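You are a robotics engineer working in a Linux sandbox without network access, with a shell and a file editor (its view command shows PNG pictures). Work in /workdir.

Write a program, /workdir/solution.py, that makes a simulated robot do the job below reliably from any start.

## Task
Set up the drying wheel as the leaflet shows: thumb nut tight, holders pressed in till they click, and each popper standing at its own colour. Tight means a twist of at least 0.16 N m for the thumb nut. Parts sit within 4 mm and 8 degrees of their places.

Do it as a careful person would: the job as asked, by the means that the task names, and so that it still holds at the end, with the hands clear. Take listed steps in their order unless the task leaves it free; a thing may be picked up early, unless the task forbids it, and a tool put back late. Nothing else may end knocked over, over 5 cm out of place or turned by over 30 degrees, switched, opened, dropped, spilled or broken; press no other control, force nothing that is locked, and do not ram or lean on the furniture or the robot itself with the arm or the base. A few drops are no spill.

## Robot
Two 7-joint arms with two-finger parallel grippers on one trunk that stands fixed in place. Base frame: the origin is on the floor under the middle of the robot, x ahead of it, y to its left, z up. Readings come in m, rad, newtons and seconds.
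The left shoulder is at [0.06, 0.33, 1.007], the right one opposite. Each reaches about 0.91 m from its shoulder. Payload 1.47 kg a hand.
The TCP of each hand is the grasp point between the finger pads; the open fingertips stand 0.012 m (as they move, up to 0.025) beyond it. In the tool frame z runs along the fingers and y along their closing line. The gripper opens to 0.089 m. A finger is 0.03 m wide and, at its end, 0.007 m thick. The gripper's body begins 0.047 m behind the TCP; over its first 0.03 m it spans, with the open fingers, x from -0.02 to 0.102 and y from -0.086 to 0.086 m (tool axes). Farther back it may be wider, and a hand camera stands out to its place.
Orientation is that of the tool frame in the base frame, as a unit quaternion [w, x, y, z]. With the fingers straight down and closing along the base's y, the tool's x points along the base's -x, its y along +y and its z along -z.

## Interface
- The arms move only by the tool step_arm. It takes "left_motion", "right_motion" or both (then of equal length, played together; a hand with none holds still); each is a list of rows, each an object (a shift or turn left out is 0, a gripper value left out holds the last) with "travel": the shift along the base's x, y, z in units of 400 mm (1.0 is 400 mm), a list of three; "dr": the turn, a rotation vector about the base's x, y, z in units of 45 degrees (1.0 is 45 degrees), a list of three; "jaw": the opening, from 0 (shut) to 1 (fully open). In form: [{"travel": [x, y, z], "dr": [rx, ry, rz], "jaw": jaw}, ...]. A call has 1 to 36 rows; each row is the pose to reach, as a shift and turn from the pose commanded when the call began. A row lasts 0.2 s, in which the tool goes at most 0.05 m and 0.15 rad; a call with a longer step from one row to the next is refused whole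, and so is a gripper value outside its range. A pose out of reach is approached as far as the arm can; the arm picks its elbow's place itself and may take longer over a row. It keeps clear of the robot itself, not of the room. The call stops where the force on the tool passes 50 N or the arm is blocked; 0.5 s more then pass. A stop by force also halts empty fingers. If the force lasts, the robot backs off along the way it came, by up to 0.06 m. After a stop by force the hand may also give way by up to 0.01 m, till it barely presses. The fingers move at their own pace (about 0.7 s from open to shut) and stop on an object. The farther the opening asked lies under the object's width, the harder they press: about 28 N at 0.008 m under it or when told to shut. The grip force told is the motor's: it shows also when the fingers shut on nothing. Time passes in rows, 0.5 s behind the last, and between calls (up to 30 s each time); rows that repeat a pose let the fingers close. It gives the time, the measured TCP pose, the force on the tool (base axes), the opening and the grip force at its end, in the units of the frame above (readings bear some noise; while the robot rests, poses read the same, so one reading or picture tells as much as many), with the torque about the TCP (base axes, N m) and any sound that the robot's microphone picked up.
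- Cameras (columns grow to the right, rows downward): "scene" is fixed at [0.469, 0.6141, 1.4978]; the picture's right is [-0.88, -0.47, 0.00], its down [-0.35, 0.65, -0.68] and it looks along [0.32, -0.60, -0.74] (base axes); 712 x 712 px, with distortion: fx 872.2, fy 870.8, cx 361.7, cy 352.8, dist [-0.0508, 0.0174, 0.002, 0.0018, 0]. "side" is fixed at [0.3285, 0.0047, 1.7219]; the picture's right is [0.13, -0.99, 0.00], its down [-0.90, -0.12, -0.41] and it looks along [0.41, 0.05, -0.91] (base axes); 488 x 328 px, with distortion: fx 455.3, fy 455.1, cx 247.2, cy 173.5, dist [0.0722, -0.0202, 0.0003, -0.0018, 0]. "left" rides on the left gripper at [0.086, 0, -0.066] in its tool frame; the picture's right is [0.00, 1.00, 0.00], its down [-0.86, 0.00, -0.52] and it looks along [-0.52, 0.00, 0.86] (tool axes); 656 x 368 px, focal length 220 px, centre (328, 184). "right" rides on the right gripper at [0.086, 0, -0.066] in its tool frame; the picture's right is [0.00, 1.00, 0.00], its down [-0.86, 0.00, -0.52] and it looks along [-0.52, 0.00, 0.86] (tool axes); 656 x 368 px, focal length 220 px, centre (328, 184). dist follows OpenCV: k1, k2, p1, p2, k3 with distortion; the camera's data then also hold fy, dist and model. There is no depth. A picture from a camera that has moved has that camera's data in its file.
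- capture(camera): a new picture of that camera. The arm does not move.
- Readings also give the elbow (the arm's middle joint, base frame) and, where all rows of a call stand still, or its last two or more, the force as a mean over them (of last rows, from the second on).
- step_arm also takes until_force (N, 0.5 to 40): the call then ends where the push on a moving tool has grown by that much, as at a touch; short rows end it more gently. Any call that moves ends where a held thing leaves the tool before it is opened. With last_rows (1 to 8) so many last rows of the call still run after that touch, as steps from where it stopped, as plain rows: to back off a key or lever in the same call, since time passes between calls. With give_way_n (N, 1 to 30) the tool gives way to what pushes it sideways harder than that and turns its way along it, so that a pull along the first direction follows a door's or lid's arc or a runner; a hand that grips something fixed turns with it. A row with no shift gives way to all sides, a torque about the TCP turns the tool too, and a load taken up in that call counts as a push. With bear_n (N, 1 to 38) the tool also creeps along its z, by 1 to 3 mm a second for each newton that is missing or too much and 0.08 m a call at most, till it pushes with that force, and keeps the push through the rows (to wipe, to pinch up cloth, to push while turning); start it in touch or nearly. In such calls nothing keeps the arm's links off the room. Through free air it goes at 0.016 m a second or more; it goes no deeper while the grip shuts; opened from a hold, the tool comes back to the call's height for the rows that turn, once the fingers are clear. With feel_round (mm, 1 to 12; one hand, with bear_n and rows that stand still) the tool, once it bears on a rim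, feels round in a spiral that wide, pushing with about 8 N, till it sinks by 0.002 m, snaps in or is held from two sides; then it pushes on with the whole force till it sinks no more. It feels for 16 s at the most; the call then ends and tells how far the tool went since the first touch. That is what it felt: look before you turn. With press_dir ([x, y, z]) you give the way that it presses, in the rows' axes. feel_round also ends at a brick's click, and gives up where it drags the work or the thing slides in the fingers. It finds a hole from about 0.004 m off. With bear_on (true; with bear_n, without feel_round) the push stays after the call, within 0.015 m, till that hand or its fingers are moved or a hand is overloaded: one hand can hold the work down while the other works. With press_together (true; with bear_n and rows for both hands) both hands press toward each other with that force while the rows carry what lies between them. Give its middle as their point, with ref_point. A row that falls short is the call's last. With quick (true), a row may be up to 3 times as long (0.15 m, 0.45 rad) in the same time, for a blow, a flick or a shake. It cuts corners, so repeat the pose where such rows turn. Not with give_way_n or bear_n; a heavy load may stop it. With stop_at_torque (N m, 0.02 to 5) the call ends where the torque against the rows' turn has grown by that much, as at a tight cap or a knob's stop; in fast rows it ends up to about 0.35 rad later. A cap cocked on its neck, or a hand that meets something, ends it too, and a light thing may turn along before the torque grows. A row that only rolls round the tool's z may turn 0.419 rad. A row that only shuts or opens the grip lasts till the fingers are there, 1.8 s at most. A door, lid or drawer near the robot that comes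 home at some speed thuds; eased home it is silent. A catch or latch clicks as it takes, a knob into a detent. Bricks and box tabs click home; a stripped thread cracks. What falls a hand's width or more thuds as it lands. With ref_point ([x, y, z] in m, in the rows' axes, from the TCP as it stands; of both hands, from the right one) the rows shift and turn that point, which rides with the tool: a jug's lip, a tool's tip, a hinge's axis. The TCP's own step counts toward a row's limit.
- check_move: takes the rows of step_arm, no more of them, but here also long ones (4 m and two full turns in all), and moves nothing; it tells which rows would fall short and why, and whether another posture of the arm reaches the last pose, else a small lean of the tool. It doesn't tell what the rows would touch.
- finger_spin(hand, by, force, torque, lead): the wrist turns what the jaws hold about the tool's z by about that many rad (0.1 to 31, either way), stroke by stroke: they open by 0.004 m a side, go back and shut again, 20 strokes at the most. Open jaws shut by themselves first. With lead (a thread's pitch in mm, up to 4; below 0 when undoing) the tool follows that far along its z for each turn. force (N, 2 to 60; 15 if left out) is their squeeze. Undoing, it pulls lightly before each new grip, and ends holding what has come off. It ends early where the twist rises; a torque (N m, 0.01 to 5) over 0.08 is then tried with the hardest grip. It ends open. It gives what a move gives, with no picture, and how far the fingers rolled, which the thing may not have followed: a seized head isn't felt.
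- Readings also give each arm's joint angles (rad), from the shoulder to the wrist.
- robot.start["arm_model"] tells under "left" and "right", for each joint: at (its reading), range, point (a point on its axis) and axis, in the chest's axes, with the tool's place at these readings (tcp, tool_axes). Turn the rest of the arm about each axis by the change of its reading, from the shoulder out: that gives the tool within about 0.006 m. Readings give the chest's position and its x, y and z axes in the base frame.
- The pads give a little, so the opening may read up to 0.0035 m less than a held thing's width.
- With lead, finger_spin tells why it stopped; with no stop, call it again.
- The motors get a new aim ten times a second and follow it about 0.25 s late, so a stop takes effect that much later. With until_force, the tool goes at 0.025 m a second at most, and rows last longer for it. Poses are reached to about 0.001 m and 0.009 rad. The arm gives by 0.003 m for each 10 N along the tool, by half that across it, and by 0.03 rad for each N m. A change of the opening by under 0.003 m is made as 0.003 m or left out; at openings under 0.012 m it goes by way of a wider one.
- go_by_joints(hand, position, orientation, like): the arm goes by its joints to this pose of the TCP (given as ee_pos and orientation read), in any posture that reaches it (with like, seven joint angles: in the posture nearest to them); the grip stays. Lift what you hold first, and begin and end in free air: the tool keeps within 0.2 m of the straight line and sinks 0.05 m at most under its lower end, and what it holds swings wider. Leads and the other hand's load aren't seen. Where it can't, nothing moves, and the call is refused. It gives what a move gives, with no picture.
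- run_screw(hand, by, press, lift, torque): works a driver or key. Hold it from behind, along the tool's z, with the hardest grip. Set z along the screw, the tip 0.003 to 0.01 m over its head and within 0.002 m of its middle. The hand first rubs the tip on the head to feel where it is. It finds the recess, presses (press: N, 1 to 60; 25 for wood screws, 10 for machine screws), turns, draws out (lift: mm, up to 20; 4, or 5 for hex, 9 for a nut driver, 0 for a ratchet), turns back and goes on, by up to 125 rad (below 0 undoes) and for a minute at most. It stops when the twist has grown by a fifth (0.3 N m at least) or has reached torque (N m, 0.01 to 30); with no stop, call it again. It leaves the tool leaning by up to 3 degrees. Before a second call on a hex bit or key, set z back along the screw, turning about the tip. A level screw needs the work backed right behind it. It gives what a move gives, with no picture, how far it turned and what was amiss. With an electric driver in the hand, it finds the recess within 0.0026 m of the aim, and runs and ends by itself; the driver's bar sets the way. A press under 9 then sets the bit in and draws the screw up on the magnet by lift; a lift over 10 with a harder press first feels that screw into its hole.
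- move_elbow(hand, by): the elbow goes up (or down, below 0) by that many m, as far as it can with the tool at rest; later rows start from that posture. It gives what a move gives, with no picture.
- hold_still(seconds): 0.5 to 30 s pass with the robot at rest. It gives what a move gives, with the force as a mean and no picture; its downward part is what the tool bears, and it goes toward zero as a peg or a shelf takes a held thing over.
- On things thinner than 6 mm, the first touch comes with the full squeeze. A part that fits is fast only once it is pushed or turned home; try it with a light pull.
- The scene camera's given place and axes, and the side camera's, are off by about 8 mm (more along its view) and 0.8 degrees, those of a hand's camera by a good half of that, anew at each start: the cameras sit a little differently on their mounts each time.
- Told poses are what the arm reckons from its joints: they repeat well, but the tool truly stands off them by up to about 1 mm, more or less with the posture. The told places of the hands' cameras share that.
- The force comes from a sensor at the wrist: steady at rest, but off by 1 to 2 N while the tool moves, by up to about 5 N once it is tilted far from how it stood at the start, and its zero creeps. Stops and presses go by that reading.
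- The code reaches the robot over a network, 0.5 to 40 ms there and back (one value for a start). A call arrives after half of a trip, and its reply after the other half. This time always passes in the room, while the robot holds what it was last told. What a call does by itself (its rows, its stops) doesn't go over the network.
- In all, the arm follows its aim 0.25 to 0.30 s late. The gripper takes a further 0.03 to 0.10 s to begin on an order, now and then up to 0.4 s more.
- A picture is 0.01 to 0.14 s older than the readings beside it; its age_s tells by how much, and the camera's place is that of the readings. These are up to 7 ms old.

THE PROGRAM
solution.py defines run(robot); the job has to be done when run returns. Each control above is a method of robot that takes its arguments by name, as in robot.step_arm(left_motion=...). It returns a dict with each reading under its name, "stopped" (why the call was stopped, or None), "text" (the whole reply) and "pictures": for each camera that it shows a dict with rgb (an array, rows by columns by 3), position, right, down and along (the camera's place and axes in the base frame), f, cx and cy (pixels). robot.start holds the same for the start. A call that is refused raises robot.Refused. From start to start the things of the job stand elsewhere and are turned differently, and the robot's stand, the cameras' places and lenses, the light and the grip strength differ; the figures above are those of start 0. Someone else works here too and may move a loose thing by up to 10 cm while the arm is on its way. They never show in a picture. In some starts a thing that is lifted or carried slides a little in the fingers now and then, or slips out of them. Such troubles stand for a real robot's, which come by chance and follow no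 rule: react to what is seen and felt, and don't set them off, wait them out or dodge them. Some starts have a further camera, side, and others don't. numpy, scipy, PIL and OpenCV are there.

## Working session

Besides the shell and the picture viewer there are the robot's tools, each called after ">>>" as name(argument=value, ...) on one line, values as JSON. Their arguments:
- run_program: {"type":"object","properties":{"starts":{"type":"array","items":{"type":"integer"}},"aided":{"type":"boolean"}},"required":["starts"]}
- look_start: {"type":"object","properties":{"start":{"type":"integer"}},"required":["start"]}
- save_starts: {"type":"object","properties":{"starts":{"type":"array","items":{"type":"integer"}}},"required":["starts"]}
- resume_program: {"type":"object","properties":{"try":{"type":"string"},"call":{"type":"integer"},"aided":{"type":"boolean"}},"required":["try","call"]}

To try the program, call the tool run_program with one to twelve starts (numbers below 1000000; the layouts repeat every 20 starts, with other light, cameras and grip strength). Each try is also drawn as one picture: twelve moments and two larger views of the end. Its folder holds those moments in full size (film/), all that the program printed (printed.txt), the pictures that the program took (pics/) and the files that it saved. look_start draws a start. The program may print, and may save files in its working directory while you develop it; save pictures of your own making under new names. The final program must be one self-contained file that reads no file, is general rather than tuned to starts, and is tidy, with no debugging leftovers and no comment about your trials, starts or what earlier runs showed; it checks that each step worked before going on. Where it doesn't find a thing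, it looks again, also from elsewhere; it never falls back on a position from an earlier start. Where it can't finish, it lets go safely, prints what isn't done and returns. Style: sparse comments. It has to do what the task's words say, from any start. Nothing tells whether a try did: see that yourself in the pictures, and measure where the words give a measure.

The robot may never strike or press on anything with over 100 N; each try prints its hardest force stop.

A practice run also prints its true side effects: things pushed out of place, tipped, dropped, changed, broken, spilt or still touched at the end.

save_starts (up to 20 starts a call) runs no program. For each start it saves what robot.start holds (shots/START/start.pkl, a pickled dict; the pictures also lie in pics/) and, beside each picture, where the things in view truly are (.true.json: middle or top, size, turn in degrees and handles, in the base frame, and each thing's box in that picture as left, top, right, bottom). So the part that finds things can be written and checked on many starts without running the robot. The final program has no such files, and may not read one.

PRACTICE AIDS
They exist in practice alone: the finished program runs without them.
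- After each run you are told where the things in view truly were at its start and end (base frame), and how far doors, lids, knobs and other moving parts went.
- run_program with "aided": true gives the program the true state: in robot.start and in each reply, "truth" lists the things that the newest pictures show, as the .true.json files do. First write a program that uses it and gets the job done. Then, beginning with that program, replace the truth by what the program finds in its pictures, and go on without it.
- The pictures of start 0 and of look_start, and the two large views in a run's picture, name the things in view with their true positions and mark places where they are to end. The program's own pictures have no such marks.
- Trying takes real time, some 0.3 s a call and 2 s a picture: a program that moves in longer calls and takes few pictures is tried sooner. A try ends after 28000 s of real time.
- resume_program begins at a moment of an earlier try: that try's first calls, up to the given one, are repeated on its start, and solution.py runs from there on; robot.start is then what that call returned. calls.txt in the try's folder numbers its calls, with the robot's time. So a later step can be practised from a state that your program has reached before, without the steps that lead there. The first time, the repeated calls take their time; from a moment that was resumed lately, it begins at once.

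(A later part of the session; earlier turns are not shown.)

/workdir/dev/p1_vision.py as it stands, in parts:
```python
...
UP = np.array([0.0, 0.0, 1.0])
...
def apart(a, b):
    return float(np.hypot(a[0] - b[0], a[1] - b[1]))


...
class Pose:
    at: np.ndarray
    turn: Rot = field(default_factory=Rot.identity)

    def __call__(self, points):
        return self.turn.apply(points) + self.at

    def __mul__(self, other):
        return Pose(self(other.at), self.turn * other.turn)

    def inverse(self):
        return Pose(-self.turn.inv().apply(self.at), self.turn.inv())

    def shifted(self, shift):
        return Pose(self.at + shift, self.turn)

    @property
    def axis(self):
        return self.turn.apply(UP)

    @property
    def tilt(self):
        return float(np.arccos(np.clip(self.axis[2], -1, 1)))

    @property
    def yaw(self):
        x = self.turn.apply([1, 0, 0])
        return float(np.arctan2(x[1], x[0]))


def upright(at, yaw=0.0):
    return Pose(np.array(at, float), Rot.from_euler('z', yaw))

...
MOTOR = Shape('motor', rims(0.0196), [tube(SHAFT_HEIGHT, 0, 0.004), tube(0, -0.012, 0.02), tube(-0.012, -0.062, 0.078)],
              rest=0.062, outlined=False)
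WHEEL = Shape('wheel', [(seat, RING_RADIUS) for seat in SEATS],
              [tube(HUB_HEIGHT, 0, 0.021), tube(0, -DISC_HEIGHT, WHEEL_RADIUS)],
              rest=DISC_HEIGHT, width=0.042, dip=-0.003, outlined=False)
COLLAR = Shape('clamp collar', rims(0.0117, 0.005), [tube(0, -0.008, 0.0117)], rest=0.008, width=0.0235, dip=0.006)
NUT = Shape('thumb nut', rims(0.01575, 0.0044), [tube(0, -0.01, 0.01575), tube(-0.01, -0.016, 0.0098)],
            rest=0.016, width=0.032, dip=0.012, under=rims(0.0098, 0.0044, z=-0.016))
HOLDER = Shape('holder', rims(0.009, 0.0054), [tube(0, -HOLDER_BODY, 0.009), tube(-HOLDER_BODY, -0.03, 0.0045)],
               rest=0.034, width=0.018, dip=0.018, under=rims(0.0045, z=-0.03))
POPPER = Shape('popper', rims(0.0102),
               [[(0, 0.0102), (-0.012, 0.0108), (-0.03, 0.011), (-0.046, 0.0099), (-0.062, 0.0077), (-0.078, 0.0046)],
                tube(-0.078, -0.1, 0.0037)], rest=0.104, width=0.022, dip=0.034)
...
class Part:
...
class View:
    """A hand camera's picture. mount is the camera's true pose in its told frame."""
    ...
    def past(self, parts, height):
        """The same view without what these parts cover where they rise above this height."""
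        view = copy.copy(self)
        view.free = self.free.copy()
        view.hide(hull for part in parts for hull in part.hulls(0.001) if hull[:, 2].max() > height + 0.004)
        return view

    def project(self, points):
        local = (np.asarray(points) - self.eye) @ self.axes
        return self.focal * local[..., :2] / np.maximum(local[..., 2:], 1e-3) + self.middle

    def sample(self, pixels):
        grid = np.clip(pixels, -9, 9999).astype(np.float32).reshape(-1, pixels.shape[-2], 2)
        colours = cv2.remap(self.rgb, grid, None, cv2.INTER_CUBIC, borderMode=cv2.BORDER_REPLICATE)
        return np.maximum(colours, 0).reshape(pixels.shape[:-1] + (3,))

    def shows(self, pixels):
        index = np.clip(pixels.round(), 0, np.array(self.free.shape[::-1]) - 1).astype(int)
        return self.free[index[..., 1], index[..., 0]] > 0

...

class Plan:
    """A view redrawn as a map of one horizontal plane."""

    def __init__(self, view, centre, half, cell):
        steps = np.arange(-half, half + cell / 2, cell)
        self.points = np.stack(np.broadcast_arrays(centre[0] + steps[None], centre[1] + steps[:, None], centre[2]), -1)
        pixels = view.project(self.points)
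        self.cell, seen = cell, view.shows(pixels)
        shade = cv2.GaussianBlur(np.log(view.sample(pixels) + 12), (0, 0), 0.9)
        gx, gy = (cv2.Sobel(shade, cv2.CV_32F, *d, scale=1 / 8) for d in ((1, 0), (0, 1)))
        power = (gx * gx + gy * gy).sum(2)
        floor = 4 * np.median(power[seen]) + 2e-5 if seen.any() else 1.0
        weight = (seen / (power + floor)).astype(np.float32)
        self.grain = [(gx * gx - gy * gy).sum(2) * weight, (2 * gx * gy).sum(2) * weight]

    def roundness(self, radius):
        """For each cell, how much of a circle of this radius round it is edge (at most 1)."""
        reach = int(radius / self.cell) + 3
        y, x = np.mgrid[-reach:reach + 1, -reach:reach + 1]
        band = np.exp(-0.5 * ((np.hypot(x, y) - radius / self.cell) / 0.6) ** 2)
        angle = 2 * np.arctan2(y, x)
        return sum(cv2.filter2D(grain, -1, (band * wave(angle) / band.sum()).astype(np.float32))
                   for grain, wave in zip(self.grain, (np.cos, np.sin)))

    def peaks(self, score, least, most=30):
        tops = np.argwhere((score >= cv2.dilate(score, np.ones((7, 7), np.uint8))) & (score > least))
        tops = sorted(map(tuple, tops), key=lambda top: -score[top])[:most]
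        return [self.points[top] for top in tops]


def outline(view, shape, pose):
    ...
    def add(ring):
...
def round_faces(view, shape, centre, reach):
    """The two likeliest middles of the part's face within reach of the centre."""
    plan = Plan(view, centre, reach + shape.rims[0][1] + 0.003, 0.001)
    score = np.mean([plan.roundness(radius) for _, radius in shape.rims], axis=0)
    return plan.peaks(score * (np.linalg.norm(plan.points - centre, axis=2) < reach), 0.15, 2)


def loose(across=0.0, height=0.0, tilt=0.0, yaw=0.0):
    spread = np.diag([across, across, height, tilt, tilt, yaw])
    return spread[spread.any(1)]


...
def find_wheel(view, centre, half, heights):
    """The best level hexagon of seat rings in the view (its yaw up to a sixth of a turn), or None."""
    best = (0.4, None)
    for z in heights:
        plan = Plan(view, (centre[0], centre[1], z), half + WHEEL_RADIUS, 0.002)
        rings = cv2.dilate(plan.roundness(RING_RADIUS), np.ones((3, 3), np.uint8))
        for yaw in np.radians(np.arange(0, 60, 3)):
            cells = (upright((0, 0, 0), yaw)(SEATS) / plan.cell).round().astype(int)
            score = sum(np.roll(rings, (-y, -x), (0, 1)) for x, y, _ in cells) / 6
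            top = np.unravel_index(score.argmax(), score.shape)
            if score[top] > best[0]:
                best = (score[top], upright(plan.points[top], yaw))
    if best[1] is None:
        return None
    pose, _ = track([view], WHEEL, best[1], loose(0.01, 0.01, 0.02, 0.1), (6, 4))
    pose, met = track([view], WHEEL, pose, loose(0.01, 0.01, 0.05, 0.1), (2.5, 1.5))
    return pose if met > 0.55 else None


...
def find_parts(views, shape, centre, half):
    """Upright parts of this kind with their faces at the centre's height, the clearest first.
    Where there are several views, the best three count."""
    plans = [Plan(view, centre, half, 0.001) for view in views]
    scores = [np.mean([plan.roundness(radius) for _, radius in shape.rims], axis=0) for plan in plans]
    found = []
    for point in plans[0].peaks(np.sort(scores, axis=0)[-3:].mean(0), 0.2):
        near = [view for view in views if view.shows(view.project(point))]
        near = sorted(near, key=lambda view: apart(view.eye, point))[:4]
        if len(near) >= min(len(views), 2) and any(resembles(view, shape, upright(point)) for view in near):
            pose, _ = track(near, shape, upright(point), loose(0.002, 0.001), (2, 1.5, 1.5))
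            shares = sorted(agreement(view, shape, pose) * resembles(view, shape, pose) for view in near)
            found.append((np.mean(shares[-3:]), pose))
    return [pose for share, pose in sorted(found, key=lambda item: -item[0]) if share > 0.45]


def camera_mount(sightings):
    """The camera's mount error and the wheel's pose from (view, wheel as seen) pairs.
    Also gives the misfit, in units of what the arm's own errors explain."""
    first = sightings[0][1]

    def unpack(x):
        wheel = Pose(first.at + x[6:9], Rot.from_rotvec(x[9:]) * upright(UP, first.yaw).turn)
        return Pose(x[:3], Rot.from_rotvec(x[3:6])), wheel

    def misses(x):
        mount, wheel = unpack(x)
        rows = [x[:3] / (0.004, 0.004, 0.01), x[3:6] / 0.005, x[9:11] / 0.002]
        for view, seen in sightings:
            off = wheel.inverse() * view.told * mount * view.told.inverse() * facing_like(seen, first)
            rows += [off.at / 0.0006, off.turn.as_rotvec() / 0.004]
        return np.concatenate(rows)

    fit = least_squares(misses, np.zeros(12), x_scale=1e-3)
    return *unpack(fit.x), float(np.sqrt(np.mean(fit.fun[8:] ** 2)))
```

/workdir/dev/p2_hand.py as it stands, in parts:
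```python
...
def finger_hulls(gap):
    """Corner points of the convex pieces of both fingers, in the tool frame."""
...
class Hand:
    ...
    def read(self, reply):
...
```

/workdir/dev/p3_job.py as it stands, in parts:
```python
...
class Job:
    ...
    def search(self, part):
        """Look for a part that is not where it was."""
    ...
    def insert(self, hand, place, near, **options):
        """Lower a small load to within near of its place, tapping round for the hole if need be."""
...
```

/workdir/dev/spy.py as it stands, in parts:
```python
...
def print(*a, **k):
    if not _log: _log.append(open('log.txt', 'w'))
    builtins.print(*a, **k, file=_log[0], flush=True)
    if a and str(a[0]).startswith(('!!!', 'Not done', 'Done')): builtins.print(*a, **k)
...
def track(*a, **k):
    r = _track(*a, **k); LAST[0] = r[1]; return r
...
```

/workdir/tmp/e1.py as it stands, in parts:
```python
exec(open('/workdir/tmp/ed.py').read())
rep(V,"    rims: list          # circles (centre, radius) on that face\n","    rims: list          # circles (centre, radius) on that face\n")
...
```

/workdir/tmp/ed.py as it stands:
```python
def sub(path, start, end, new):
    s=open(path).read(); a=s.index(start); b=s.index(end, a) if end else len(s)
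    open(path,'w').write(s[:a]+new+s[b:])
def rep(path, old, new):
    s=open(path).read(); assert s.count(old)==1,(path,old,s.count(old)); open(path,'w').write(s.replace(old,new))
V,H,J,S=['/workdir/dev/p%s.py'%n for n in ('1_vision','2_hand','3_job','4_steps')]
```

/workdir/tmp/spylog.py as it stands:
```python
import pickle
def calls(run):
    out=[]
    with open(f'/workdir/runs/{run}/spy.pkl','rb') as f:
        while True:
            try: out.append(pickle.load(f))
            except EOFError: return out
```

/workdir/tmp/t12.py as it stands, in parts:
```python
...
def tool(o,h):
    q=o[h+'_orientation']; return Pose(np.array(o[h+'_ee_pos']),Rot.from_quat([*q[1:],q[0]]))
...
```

View /workdir/runs/033_start24/film.png

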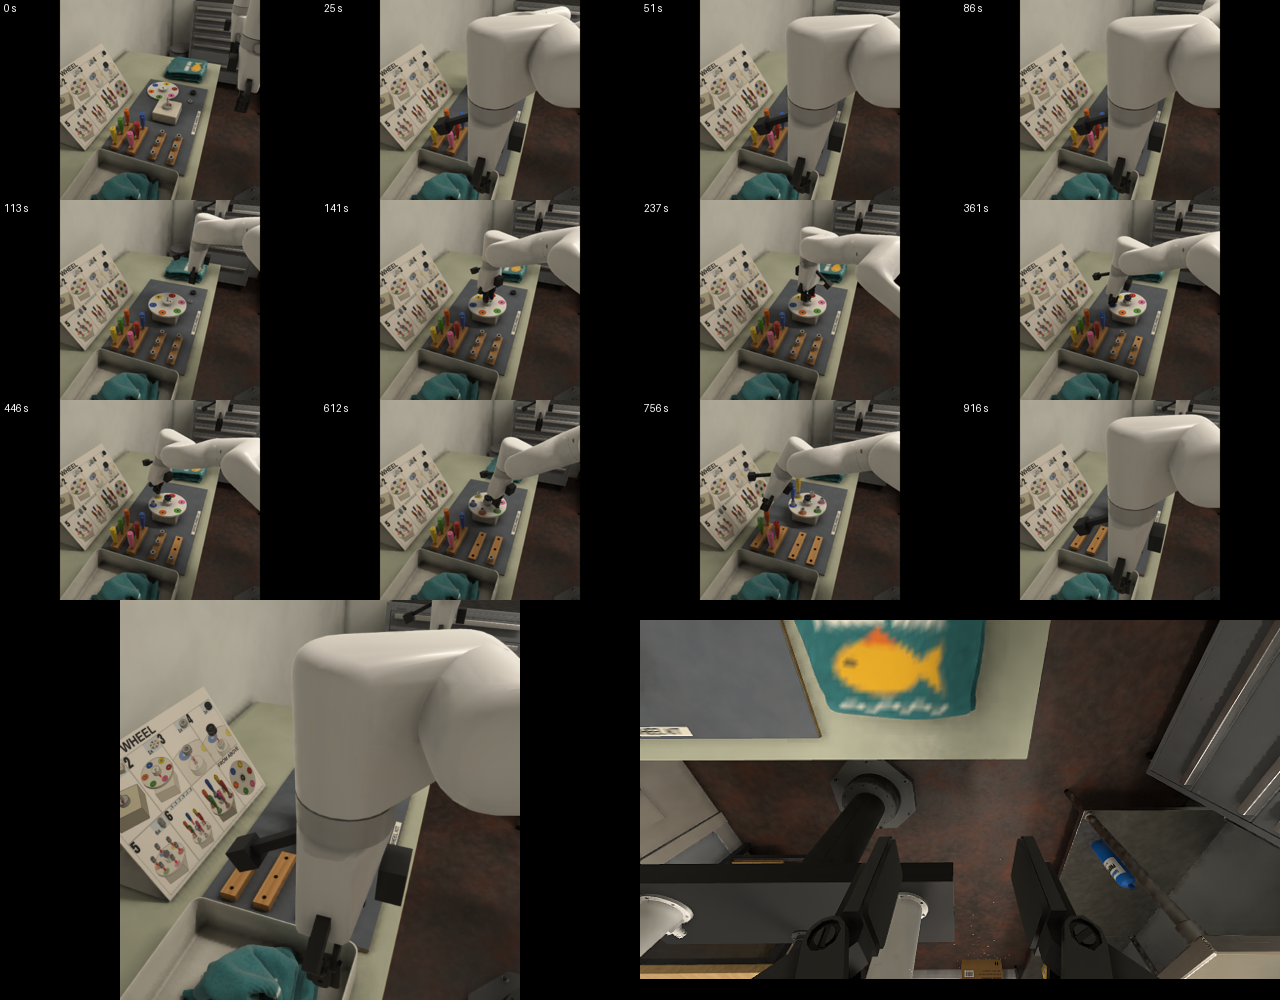

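```bash
cd /workdir; mkdir -p /tmp/dev_backup_3; cp dev/*.py /tmp/dev_backup_3; cp solution.py /tmp/baseline_solution.py; ls runs/033_start24 runs/033_start24/film; du -sh runs; df -h . | tail -1
```

```text
runs/033_start24:
calls.txt
film
film.png
pics
printed.txt
solution.py

runs/033_start24/film:
00_0s.png
01_25s.png
02_51s.png
03_86s.png
04_113s.png
05_141s.png
06_237s.png
07_361s.png
08_446s.png
09_612s.png
10_756s.png
11_916s.png
3.5G	runs
/dev/vda        252G  5.4G   76G   7% /
```

```bash
cd /workdir; cat > tmp/dropdata.py <<'E'
import sys,pickle,numpy as np,cv2,glob,re,os
sys.path.insert(0,'/workdir/tmp')
from spylog import calls
out=[]
for run in sys.argv[1:]:
    C=calls(run)
    jobs=sorted(glob.glob('/workdir/runs/%s/drop*.job'%run),key=lambda f:int(re.findall(r'drop(\d+)',f)[0]))
    log=open('/workdir/runs/%s/log.txt'%run).read()
    D=pickle.load(open('/workdir/runs/%s/drops.pkl'%run,'rb')) if os.path.exists('/workdir/runs/%s/drops.pkl'%run) else None
    for k,f in enumerate(jobs):
        st=pickle.load(open(f,'rb')); n=int(re.search(r'SAVED drop%d call (\d+)'%(k+1),log).group(1))
        ns=D[k]['views'] if D else [i for i in range(n,0,-1) if C[i][0]=='capture'][:5][::-1]
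        views=[]
        for i in ns:
            side=C[i][1]['camera']; L=next(C[j][2] for j in range(i,-1,-1) if side+'_orientation' in C[j][2])
            views.append(dict(side=side,pic=C[i][2]['pictures'][side],pos=L[side+'_ee_pos'],q=L[side+'_orientation'],gap=L[side+'_finger_gap'],truth=C[i][2]['truth']))
        out.append(dict(run=run,k=k+1,st=st,views=views,shape=D[k]['shape'] if D else 'popper',colour=D[k]['colour'] if D else None,at=D[k]['at'] if D else None))
pickle.dump(out,open('/workdir/tmp/drops.pkl','wb'))
known=[]
for i,d in enumerate(out):
    if i==0 or out[i-1]['run']!=d['run']: old=[]
    T={}
    for v in d['views']:
        for t in v['truth']:
            if d['shape'] in t['name']: T[tuple(t['centre'])]=t
    P=[p[1][0] for p in d['st']['parts'] if p[0]==d['shape']]
    new=[t for c,t in T.items() if all(np.hypot(*(np.array(c)-p)[:2])>0.008 or t['tilt']>20 for p in P) and all(np.linalg.norm(np.array(c)-o)>0.003 for o in old)]
    old+= [np.array(t['centre']) for t in new]
    d['truth']=new
    print(i,d['run'],d['k'],d['shape'],None if d['at'] is None else d['at'].round(3),[(t['centre'],t['tilt'],t['yaw']) for t in new])
pickle.dump(out,open('/workdir/tmp/drops.pkl','wb'))
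E
python3 tmp/dropdata.py 028_start23 029_start23 030_start21 031_start14 032_start15; ls -la tmp/drops.pkl
```

```text
0 028_start23 1 holder [0.733 0.055 0.894] [([0.735, 0.068, 0.828], 90, -109.0)]
1 028_start23 2 holder [0.69  0.145 0.904] [([0.709, 0.223, 0.758], 90, -90.0)]
2 028_start23 3 holder [0.648 0.15  0.896] [([0.61, 0.214, 0.764], 0, -89.0)]
3 028_start23 4 holder [0.649 0.032 0.903] [([0.612, 0.139, 0.764], 0, -74.0)]
4 028_start23 5 holder [0.621 0.059 0.897] [([0.62, 0.105, 0.758], 90, -23.0)]
5 028_start23 6 holder [ 0.618 -0.006  0.904] [([0.639, 0.05, 0.828], 90, 4.0)]
6 029_start23 1 popper [0.731 0.118 0.976] [([0.811, 0.102, 0.765], 98, -10.0)]
7 029_start23 2 popper [ 0.673 -0.04   1.042] [([0.874, -0.257, 0.01], 86, -55.0)]
8 030_start21 1 clamp collar [ 0.657 -0.009  0.883] [([0.597, -0.142, 0.753], 180, 68.0)]
9 030_start21 2 thumb nut [ 0.65  -0.045  0.885] [([0.613, -0.118, 0.757], 0, -97.0)]
10 030_start21 3 holder [0.733 0.056 0.889] [([0.69, 0.116, 0.764], 0, -74.0)]
11 030_start21 4 holder [0.62  0.208 0.895] [([0.596, 0.25, 0.776], 0, -93.0)]
12 030_start21 5 holder [0.678 0.091 0.891] [([0.667, 0.162, 0.776], 0, -90.0)]
13 030_start21 6 holder [0.665 0.115 0.896] [([0.65, 0.18, 0.77], 90, 15.0), ([0.675, 0.137, 0.758], 93, 168.0)]
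14 030_start21 7 holder [0.586 0.215 0.782] [([0.586, 0.215, 0.768], 0, -90.0)]
15 030_start21 8 holder [0.606 0.061 0.892] [([0.554, 0.181, 0.758], 90, 91.0)]
16 031_start14 1 clamp collar [0.676 0.026 0.884] [([1.156, -0.6, 0.004], 0, 171.0)]
17 031_start14 2 thumb nut [ 0.663 -0.009  0.886] [([0.63, -0.101, 0.757], 0, -104.0)]
18 031_start14 3 holder [0.623 0.218 0.89 ] [([0.626, 0.228, 0.758], 90, 100.0)]
19 031_start14 4 holder [0.711 0.025 0.897] [([0.633, 0.123, 0.758], 90, -83.0)]
20 031_start14 5 holder [0.676 0.091 0.892] [([0.691, 0.139, 0.758], 90, -23.0)]
21 031_start14 6 holder [0.666 0.07  0.897] [([0.609, 0.135, 0.758], 93, -75.0), ([0.634, 0.116, 0.758], 90, -84.0)]
22 031_start14 7 holder [0.626 0.094 0.891] [([0.62, 0.17, 0.758], 90, -39.0)]
23 031_start14 8 holder [ 0.619 -0.007  0.892] [([0.574, 0.0, 0.758], 90, -83.0)]
24 032_start15 1 popper None [([0.742, -0.027, 0.759], 86, -7.0)]
25 032_start15 2 popper None [([0.784, 0.144, 0.759], 86, 16.0)]
-rw-r--r-- 1 agent agent 88870267 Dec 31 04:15 tmp/drops.pkl
```

```bash
cd /workdir; cat > tmp/dl.py <<'E'
import sys,pickle,numpy as np,cv2,time,glob
G={}; exec(''.join(open(f).read() for f in sorted(glob.glob('/workdir/dev/p[0-9]_*.py'))),G)
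globals().update({k:v for k,v in G.items() if not k.startswith('__')})
np.set_printoptions(precision=1,suppress=True,linewidth=200)
D=pickle.load(open('/workdir/tmp/drops.pkl','rb'))
S={s.name:s for s in (MOTOR,WHEEL,COLLAR,NUT,HOLDER,POPPER)}; Q=lambda p:Pose(p[0],Rot.from_quat(p[1]))
def views_of(d):
    out=[]
    for v in d['views']:
        m,white,_=d['st']['hands'][v['side']=='left']; w,x,y,z=v['q']; tool=Pose(np.array(v['pos']),Rot.from_quat([x,y,z,w]))
        out.append(View(v['pic'],Q(m),white,[tool(h) for h in finger_hulls(v['gap'])]))
    return out
def parts_of(d): return [Part(S[n],Q(p),c) for n,p,c in d['st']['parts']]
def show(v): return np.clip((v.rgb/255)**0.7*255,0,255).astype(np.uint8)
E
cat > tmp/t35.py <<'E'
exec(open('/workdir/tmp/dl.py').read())
rows=[]
for i in (0,2,6,9,13,19,24,25):
    d=D[i]; c=np.array(d['truth'][0]['centre']); row=[]
    for v in views_of(d)[-4:]:
        q=v.project(c); M=np.float32([[2.5,0,110-2.5*q[0]],[0,2.5,110-2.5*q[1]]])
        row.append(cv2.warpAffine(show(v),M,(220,220),flags=cv2.INTER_CUBIC))
    rows.append(np.hstack(row))
cv2.imwrite('/workdir/tmp/a.png',np.hstack([np.vstack(rows[:4]),np.vstack(rows[4:])])[...,::-1])
E
python3 tmp/t35.py
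```

```text
(no output)
```

View /workdir/tmp/a.png

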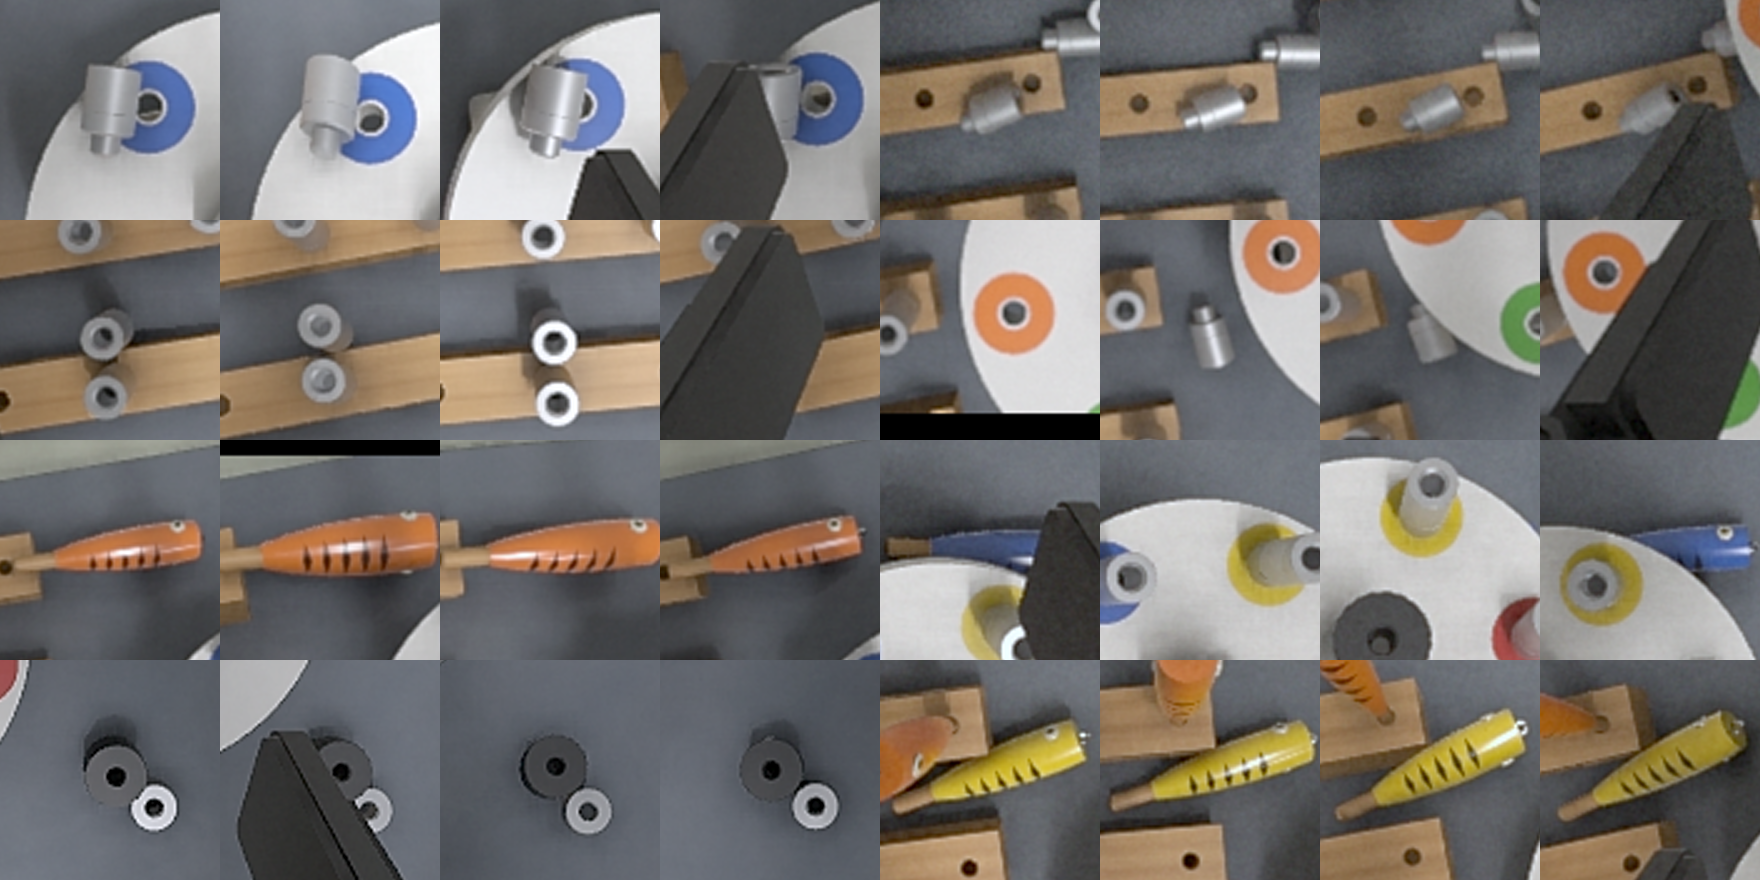

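```bash
cd /workdir; python3 - <<'E'
exec(open('/workdir/tmp/ed.py').read())
sub(V,"class Plan:","    def roundness(self",'''class Plan:
    """Views redrawn as one map of the edges in a horizontal plane."""

    def __init__(self, views, centre, half, cell, slant=np.inf):
        steps = np.arange(-half, half + cell / 2, cell)
        self.points = np.stack(np.broadcast_arrays(centre[0] + steps[None], centre[1] + steps[:, None], centre[2]), -1)
        self.cell, grain, count = cell, np.zeros((2, len(steps), len(steps))), 0
        for view in views:
            pixels, ray = view.project(self.points), view.eye - self.points
            seen = view.shows(pixels) & (np.hypot(ray[..., 0], ray[..., 1]) < slant * ray[..., 2])
            shade = cv2.GaussianBlur(np.log(view.sample(pixels) + 12), (0, 0), 0.9)
            gx, gy = (cv2.Sobel(shade, cv2.CV_32F, *d, scale=1 / 8) for d in ((1, 0), (0, 1)))
            power = (gx * gx + gy * gy).sum(2)
            floor = 4 * np.median(power[seen]) + 2e-5 if seen.any() else 1.0
            grain += np.array([(gx * gx - gy * gy).sum(2), (2 * gx * gy).sum(2)]) * seen / (power + floor)
            count = count + seen
        self.grain = (grain / np.maximum(count, min(len(views), 2))).astype(np.float32)

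    def likeness(self, starts, ends):
        """For each cell, how much of a figure of these lines round it is edge (at most 1)."""
        reach = int(np.abs([starts, ends]).max() / self.cell) + 2
        kernel = np.zeros((3, 2 * reach + 1, 2 * reach + 1), np.float32)
        for start, end in zip(starts[:, :2] / self.cell + reach, ends[:, :2] / self.cell + reach):
            angle = 2 * np.arctan2(*(end - start)[::-1])
            x, y = np.linspace(start, end, int(2 * apart(start, end)) + 1).round().astype(int).T
            for layer, value in zip(kernel, (-np.cos(angle), -np.sin(angle), 1)):
                np.add.at(layer, (y, x), value)
        return sum(cv2.filter2D(grain, -1, layer / kernel[2].sum()) for grain, layer in zip(self.grain, kernel))

''')
rep(V,"plan = Plan(view, centre, reach","plan = Plan([view], centre, reach")
rep(V,"plan = Plan(view, (centre[0]","plan = Plan([view], (centre[0]")
rep(V,"[Plan(view, centre, half, 0.001) for view in views]","[Plan([view], centre, half, 0.001) for view in views]")
rep(V,'''        tops = sorted(map(tuple, tops), key=lambda top: -score[top])[:most]
        return [self.points[top] for top in tops]
''','''        return sorted(map(tuple, tops), key=lambda top: -score[top])[:most]
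''')
rep(V,"    return plan.peaks(score * (np.linalg.norm(plan.points - centre, axis=2) < reach), 0.15, 2)",
"    near = np.linalg.norm(plan.points - centre, axis=2) < reach\n    return [plan.points[top] for top in plan.peaks(score * near, 0.15, 2)]")
rep(V,"""    for point in plans[0].peaks(np.sort(scores, axis=0)[-3:].mean(0), 0.2):
""","""    for top in plans[0].peaks(np.sort(scores, axis=0)[-3:].mean(0), 0.2):
        point = plans[0].points[top]
""")
rep(V,'''    @property
    def crown(self):
        return self.solids[0][0][0]
''','''    @property
    def crown(self):
        return self.solids[0][0][0]

    @property
    def radius(self):
        return max(radius for profile in self.solids for _, radius in profile)

    @property
    def middle(self):
        return (self.crown - self.length) / 2 * UP

    def posed(self, middle, tilt, heading=0.0):
        """The pose with its middle at a point and its axis tipped toward the heading."""
        return Pose(np.array(middle), Rot.from_euler('ZY', [heading, tilt])) * Pose(-self.middle)
''')
rep(V,"def camera_mount(sightings):",'''def guesses(views, shape, centre, half):
    """Scored poses of a part that stands, stands on its head or lies on a level surface through the centre."""
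    cell, found = 0.002 if shape is POPPER else 0.001, []
    plan = Plan(views, centre + shape.length * UP, half, 0.001, 0.8)
    for tilt, circles in ((0, shape.rims), (np.pi, shape.under)):
        score = np.mean([plan.roundness(radius) for _, radius in circles or shape.rims], axis=0)
        found += [(score[top], shape.posed(plan.points[top] + shape.middle, tilt))
                  for top in plan.peaks(score, 0.2, 2 if circles else 0)]
    plan = Plan(views, centre + shape.radius * UP, half, cell, 0.8)
    side = np.array([(0, r, z) for profile in shape.solids for z, r in profile])
    corners = np.vstack([side, side[::-1] * (1, -1, 1)])
    headings = np.radians(np.arange(0, 360, 5 if shape is POPPER else 10))
    figures = [shape.posed((0, 0, 0), np.pi / 2, heading)(corners) for heading in headings]
    scores = np.array([plan.likeness(figure, np.roll(figure, 1, 0)) for figure in figures])
    score, best = scores.max(0), scores.argmax(0)
    return found + [(score[top], shape.posed(plan.points[top], np.pi / 2, headings[best[top]]))
                    for top in plan.peaks(score, 0.15, 3)]


def camera_mount(sightings):''')
E
cat > tmp/t36.py <<'E'
exec(open('/workdir/tmp/dl.py').read())
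def mid(sh,p): return p(sh.middle+(0.003*UP if sh is POPPER else 0))
for i,d in enumerate(D):
    if len(sys.argv)>1 and str(i) not in sys.argv[1:]: continue
    t0=time.time(); sh=S[d['shape']]; views=views_of(d); parts=parts_of(d); mat=d['st']['mat']
    wheel=[p for p in parts if p.shape is WHEEL][0]
    at=d['at'] if d['at'] is not None else views[0].eye
    cands=[]
    for centre,half in (((at[0],at[1],mat),0.2),(wheel.pose.at,0.11)):
        vs=[v.past(parts,centre[2]) for v in views]
        for dz in np.arange(-0.012,0.037,0.006):
            cands+=[(s,p,vs) for s,p in guesses(vs,sh,np.array(centre)+dz*UP,half)]
    cands.sort(key=lambda c:-c[0]); t1=time.time()
    res=[]
    for k,(s,p,vs) in enumerate(cands[:16]):
        q,met=track(vs,sh,p,loose(0.003,0.003,0.1,0.1))
        res.append((met,s,k,q))
    res.sort(key=lambda r:-r[0])
    print(i,d['shape'],[(t['centre'],t['tilt']) for t in d['truth']],'%.1f %.1f s'%(t1-t0,time.time()-t1))
    seen=[]
    for met,s,k,q in res:
        if any(apart(mid(sh,q),o)<0.005 and q.axis@a>0.9 for o,a in seen): continue
        seen.append((mid(sh,q),q.axis))
        e=min((mid(sh,q)-t['centre'] for t in d['truth']),key=np.linalg.norm)
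        print('    met %.2f score %.2f rank %d tilt %.0f'%(met,s,k,np.degrees(q.tilt)),e*1000)
        if len(seen)==3: break
E
python3 tmp/t36.py
```

```text
0 holder [([0.735, 0.068, 0.828], 90)] 8.5 0.3 s
    met 0.63 score 0.51 rank 12 tilt 89 [-201.     6.6  -81.7]
    met 0.46 score 0.77 rank 0 tilt 177 [-148.8   92.1  -80.3]
    met 0.38 score 0.60 rank 2 tilt 172 [-109.6  -11.2    0.1]
1 holder [([0.709, 0.223, 0.758], 90)] 8.4 0.3 s
    met 0.69 score 0.56 rank 4 tilt 92 [ 0.2 -0.2  1.5]
    met 0.59 score 0.51 rank 10 tilt 88 [-172.7 -134.1   -7. ]
    met 0.36 score 0.67 rank 2 tilt 174 [-121.5  -64.2   -9.7]
2 holder [([0.61, 0.214, 0.764], 0)] 8.7 0.3 s
    met 0.76 score 0.68 rank 6 tilt 1 [-0.4 -0.1  1.2]
    met 0.71 score 0.56 rank 11 tilt 91 [99.4  9.  -4.3]
    met 0.61 score 0.55 rank 14 tilt 179 [-0.4 -0.2  9.1]
3 holder [([0.612, 0.139, 0.764], 0)] 8.6 0.3 s
    met 0.77 score 0.87 rank 1 tilt 1 [-0.4  0.   0. ]
    met 0.77 score 0.68 rank 7 tilt 1 [-2.9 75.   0. ]
    met 0.59 score 0.71 rank 5 tilt 177 [-2.9 74.8 -0.3]
4 holder [([0.62, 0.105, 0.758], 90)] 8.6 0.3 s
    met 0.83 score 0.85 rank 2 tilt 1 [-8.1 34.1  6.3]
    met 0.77 score 0.65 rank 11 tilt 1 [-10.7 108.9   6.5]
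    met 0.73 score 0.60 rank 14 tilt 91 [ 89.4 118.    1. ]
5 holder [([0.639, 0.05, 0.828], 90)] 8.5 0.3 s
    met 0.75 score 0.63 rank 6 tilt 2 [-27.5  89.1 -63.4]
    met 0.60 score 0.60 rank 11 tilt 90 [-103.3  -89.7  -77.5]
    met 0.57 score 0.87 rank 1 tilt 178 [-27.7  88.8 -64.2]
6 popper [([0.811, 0.102, 0.765], 98)] 5.3 0.3 s
    met 0.73 score 0.64 rank 3 tilt 97 [-0.3 -0.7  0.9]
    met 0.42 score 0.55 rank 11 tilt 88 [-274.   -60.1  -15.8]
    met 0.41 score 0.61 rank 5 tilt 89 [-268.3  -44.4   -3.6]
7 popper [([0.874, -0.257, 0.01], 86)] 5.2 0.3 s
    met 0.75 score 0.68 rank 9 tilt 97 [-64.1 358.6 756.4]
    met 0.46 score 0.62 rank 13 tilt 90 [-330.3  310.8  754.6]
    met 0.43 score 0.70 rank 7 tilt 84 [-335.7  248.7  745.7]
8 clamp collar [([0.597, -0.142, 0.753], 180)] 7.3 0.3 s
    met 0.71 score 0.90 rank 1 tilt 4 [-0.1 -1.1 -1.1]
    met 0.70 score 0.59 rank 7 tilt 86 [-59.  162.3  -5.4]
    met 0.67 score 0.56 rank 12 tilt 94 [-58.8 198.5  -5.2]
9 thumb nut [([0.613, -0.118, 0.757], 0)] 9.1 0.5 s
    met 0.84 score 0.65 rank 7 tilt 0 [ 1.1 -1.  -0.7]
    met 0.62 score 0.62 rank 8 tilt 5 [ 65.9 207.9  54.5]
    met 0.60 score 0.83 rank 1 tilt 3 [120.1 108.6  54.4]
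10 holder [([0.69, 0.116, 0.764], 0)] 9.2 0.4 s
    met 0.73 score 0.62 rank 3 tilt 173 [-2.1 -1.6 -2. ]
    met 0.72 score 0.56 rank 7 tilt 4 [-0.4 -0.7 -0.9]
    met 0.48 score 0.68 rank 2 tilt 177 [-33.3  44.6 -18.1]
11 holder [([0.596, 0.25, 0.776], 0)] 8.7 0.4 s
    met 0.77 score 0.67 rank 7 tilt 2 [  94.1 -134.1  -12.3]
    met 0.74 score 0.83 rank 1 tilt 1 [ 0.7 -0.6 -0.8]
    met 0.55 score 0.74 rank 2 tilt 179 [  93.7 -133.7  -11.4]
12 holder [([0.667, 0.162, 0.776], 0)] 8.7 0.4 s
    met 0.74 score 0.68 rank 8 tilt 1 [ 0.7 -0.5 -1.2]
    met 0.73 score 0.60 rank 10 tilt 5 [ 23.3 -47.2 -12.4]
    met 0.69 score 0.79 rank 4 tilt 2 [-70.   88.   -1.4]
13 holder [([0.65, 0.18, 0.77], 90), ([0.675, 0.137, 0.758], 93)] 8.7 0.4 s
    met 0.71 score 0.65 rank 7 tilt 1 [ 15.3 -21.3   5. ]
    met 0.65 score 0.76 rank 4 tilt 2 [-53.3  70.    4.2]
    met 0.59 score 0.54 rank 15 tilt 177 [-53.1  69.3  12.6]
14 holder [([0.586, 0.215, 0.768], 0)] 9.0 0.4 s
    met 0.74 score 0.55 rank 15 tilt 1 [104.1 -99.2  -5. ]
    met 0.74 score 0.82 rank 1 tilt 2 [11.2 34.6  7. ]
    met 0.72 score 0.78 rank 3 tilt 1 [ 0.3 -0.4 -0.3]
15 holder [([0.554, 0.181, 0.758], 90)] 8.9 0.4 s
    met 0.69 score 0.67 rank 9 tilt 3 [32.5 34.4  9.4]
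    met 0.69 score 0.56 rank 12 tilt 94 [1.2 0.2 0. ]
    met 0.67 score 0.57 rank 11 tilt 2 [42.9 68.3 17.6]
16 clamp collar [([1.156, -0.6, 0.004], 0)] 7.5 0.3 s
    met 0.69 score 0.57 rank 8 tilt 98 [-618.9  657.6  744.5]
    met 0.65 score 0.64 rank 4 tilt 82 [-618.9  621.4  745. ]
    met 0.38 score 0.55 rank 11 tilt 85 [-619.1  573.9  742.1]
17 thumb nut [([0.63, -0.101, 0.757], 0)] 8.8 0.4 s
    met 0.87 score 0.73 rank 3 tilt 1 [-0.   0.4  0.2]
    met 0.80 score 0.89 rank 1 tilt 2 [ 46.7 192.1  55.1]
    met 0.77 score 0.92 rank 0 tilt 4 [103.2 159.3  55.3]
18 holder [([0.626, 0.228, 0.758], 90)] 8.7 0.4 s
    met 0.68 score 0.55 rank 5 tilt 87 [-1.   0.5  0.6]
    met 0.40 score 0.68 rank 0 tilt 171 [-38.8  44.1 -11.4]
    met 0.36 score 0.55 rank 4 tilt 104 [ -90.2 -137.7   -7.7]
19 holder [([0.633, 0.123, 0.758], 90)] 8.4 0.3 s
    met 0.50 score 0.55 rank 8 tilt 94 [ -96.5 -162.8  -13.2]
    met 0.49 score 0.54 rank 13 tilt 92 [-96.3 -28.5  -5.5]
    met 0.43 score 0.55 rank 10 tilt 174 [-14.8 -70.1  69.7]
20 holder [([0.691, 0.139, 0.758], 90)] 8.4 0.3 s
    met 0.73 score 0.57 rank 7 tilt 89 [-65.2  89.5   1.5]
    met 0.65 score 0.54 rank 15 tilt 90 [-0.5  0.6  0.8]
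    met 0.64 score 0.55 rank 13 tilt 84 [-59.9 -15.8   0. ]
21 holder [([0.609, 0.135, 0.758], 93), ([0.634, 0.116, 0.758], 90)] 8.4 0.4 s
    met 0.69 score 0.58 rank 5 tilt 90 [16.7 93.7  0.9]
    met 0.64 score 0.60 rank 3 tilt 93 [-0.7  1.5  1.4]
    met 0.62 score 0.56 rank 8 tilt 89 [56.5 23.4  1.8]
22 holder [([0.62, 0.17, 0.758], 90)] 8.2 0.4 s
    met 0.78 score 0.55 rank 11 tilt 88 [ 5.4 58.2  1. ]
    met 0.77 score 0.55 rank 12 tilt 90 [-1.   0.4  0.7]
    met 0.67 score 0.55 rank 15 tilt 88 [ 70.8 -30.6  -0.2]
23 holder [([0.574, 0.0, 0.758], 90)] 8.5 0.4 s
    met 0.69 score 0.54 rank 11 tilt 89 [ 34.9 136.    1.2]
    met 0.62 score 0.60 rank 5 tilt 88 [ 45.3 169.6   2.2]
    met 0.55 score 0.56 rank 8 tilt 89 [-37.8 -38.5  -6.3]
24 popper [([0.742, -0.027, 0.759], 86)] 5.5 0.4 s
    met 0.54 score 0.66 rank 1 tilt 93 [-206.    84.5  -13.6]
    met 0.51 score 0.56 rank 9 tilt 94 [-205.8   55.7  -13.1]
    met 0.37 score 0.52 rank 15 tilt 88 [-78.3 219.2   8.9]
25 popper [([0.784, 0.144, 0.759], 86)] 5.4 0.4 s
    met 0.88 score 0.63 rank 4 tilt 87 [-0.4 -1.   0.7]
    met 0.35 score 0.53 rank 12 tilt 93 [-177.6   71.3   -4.5]
    met 0.34 score 0.54 rank 10 tilt 87 [-185.8   48.2    8. ]
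```

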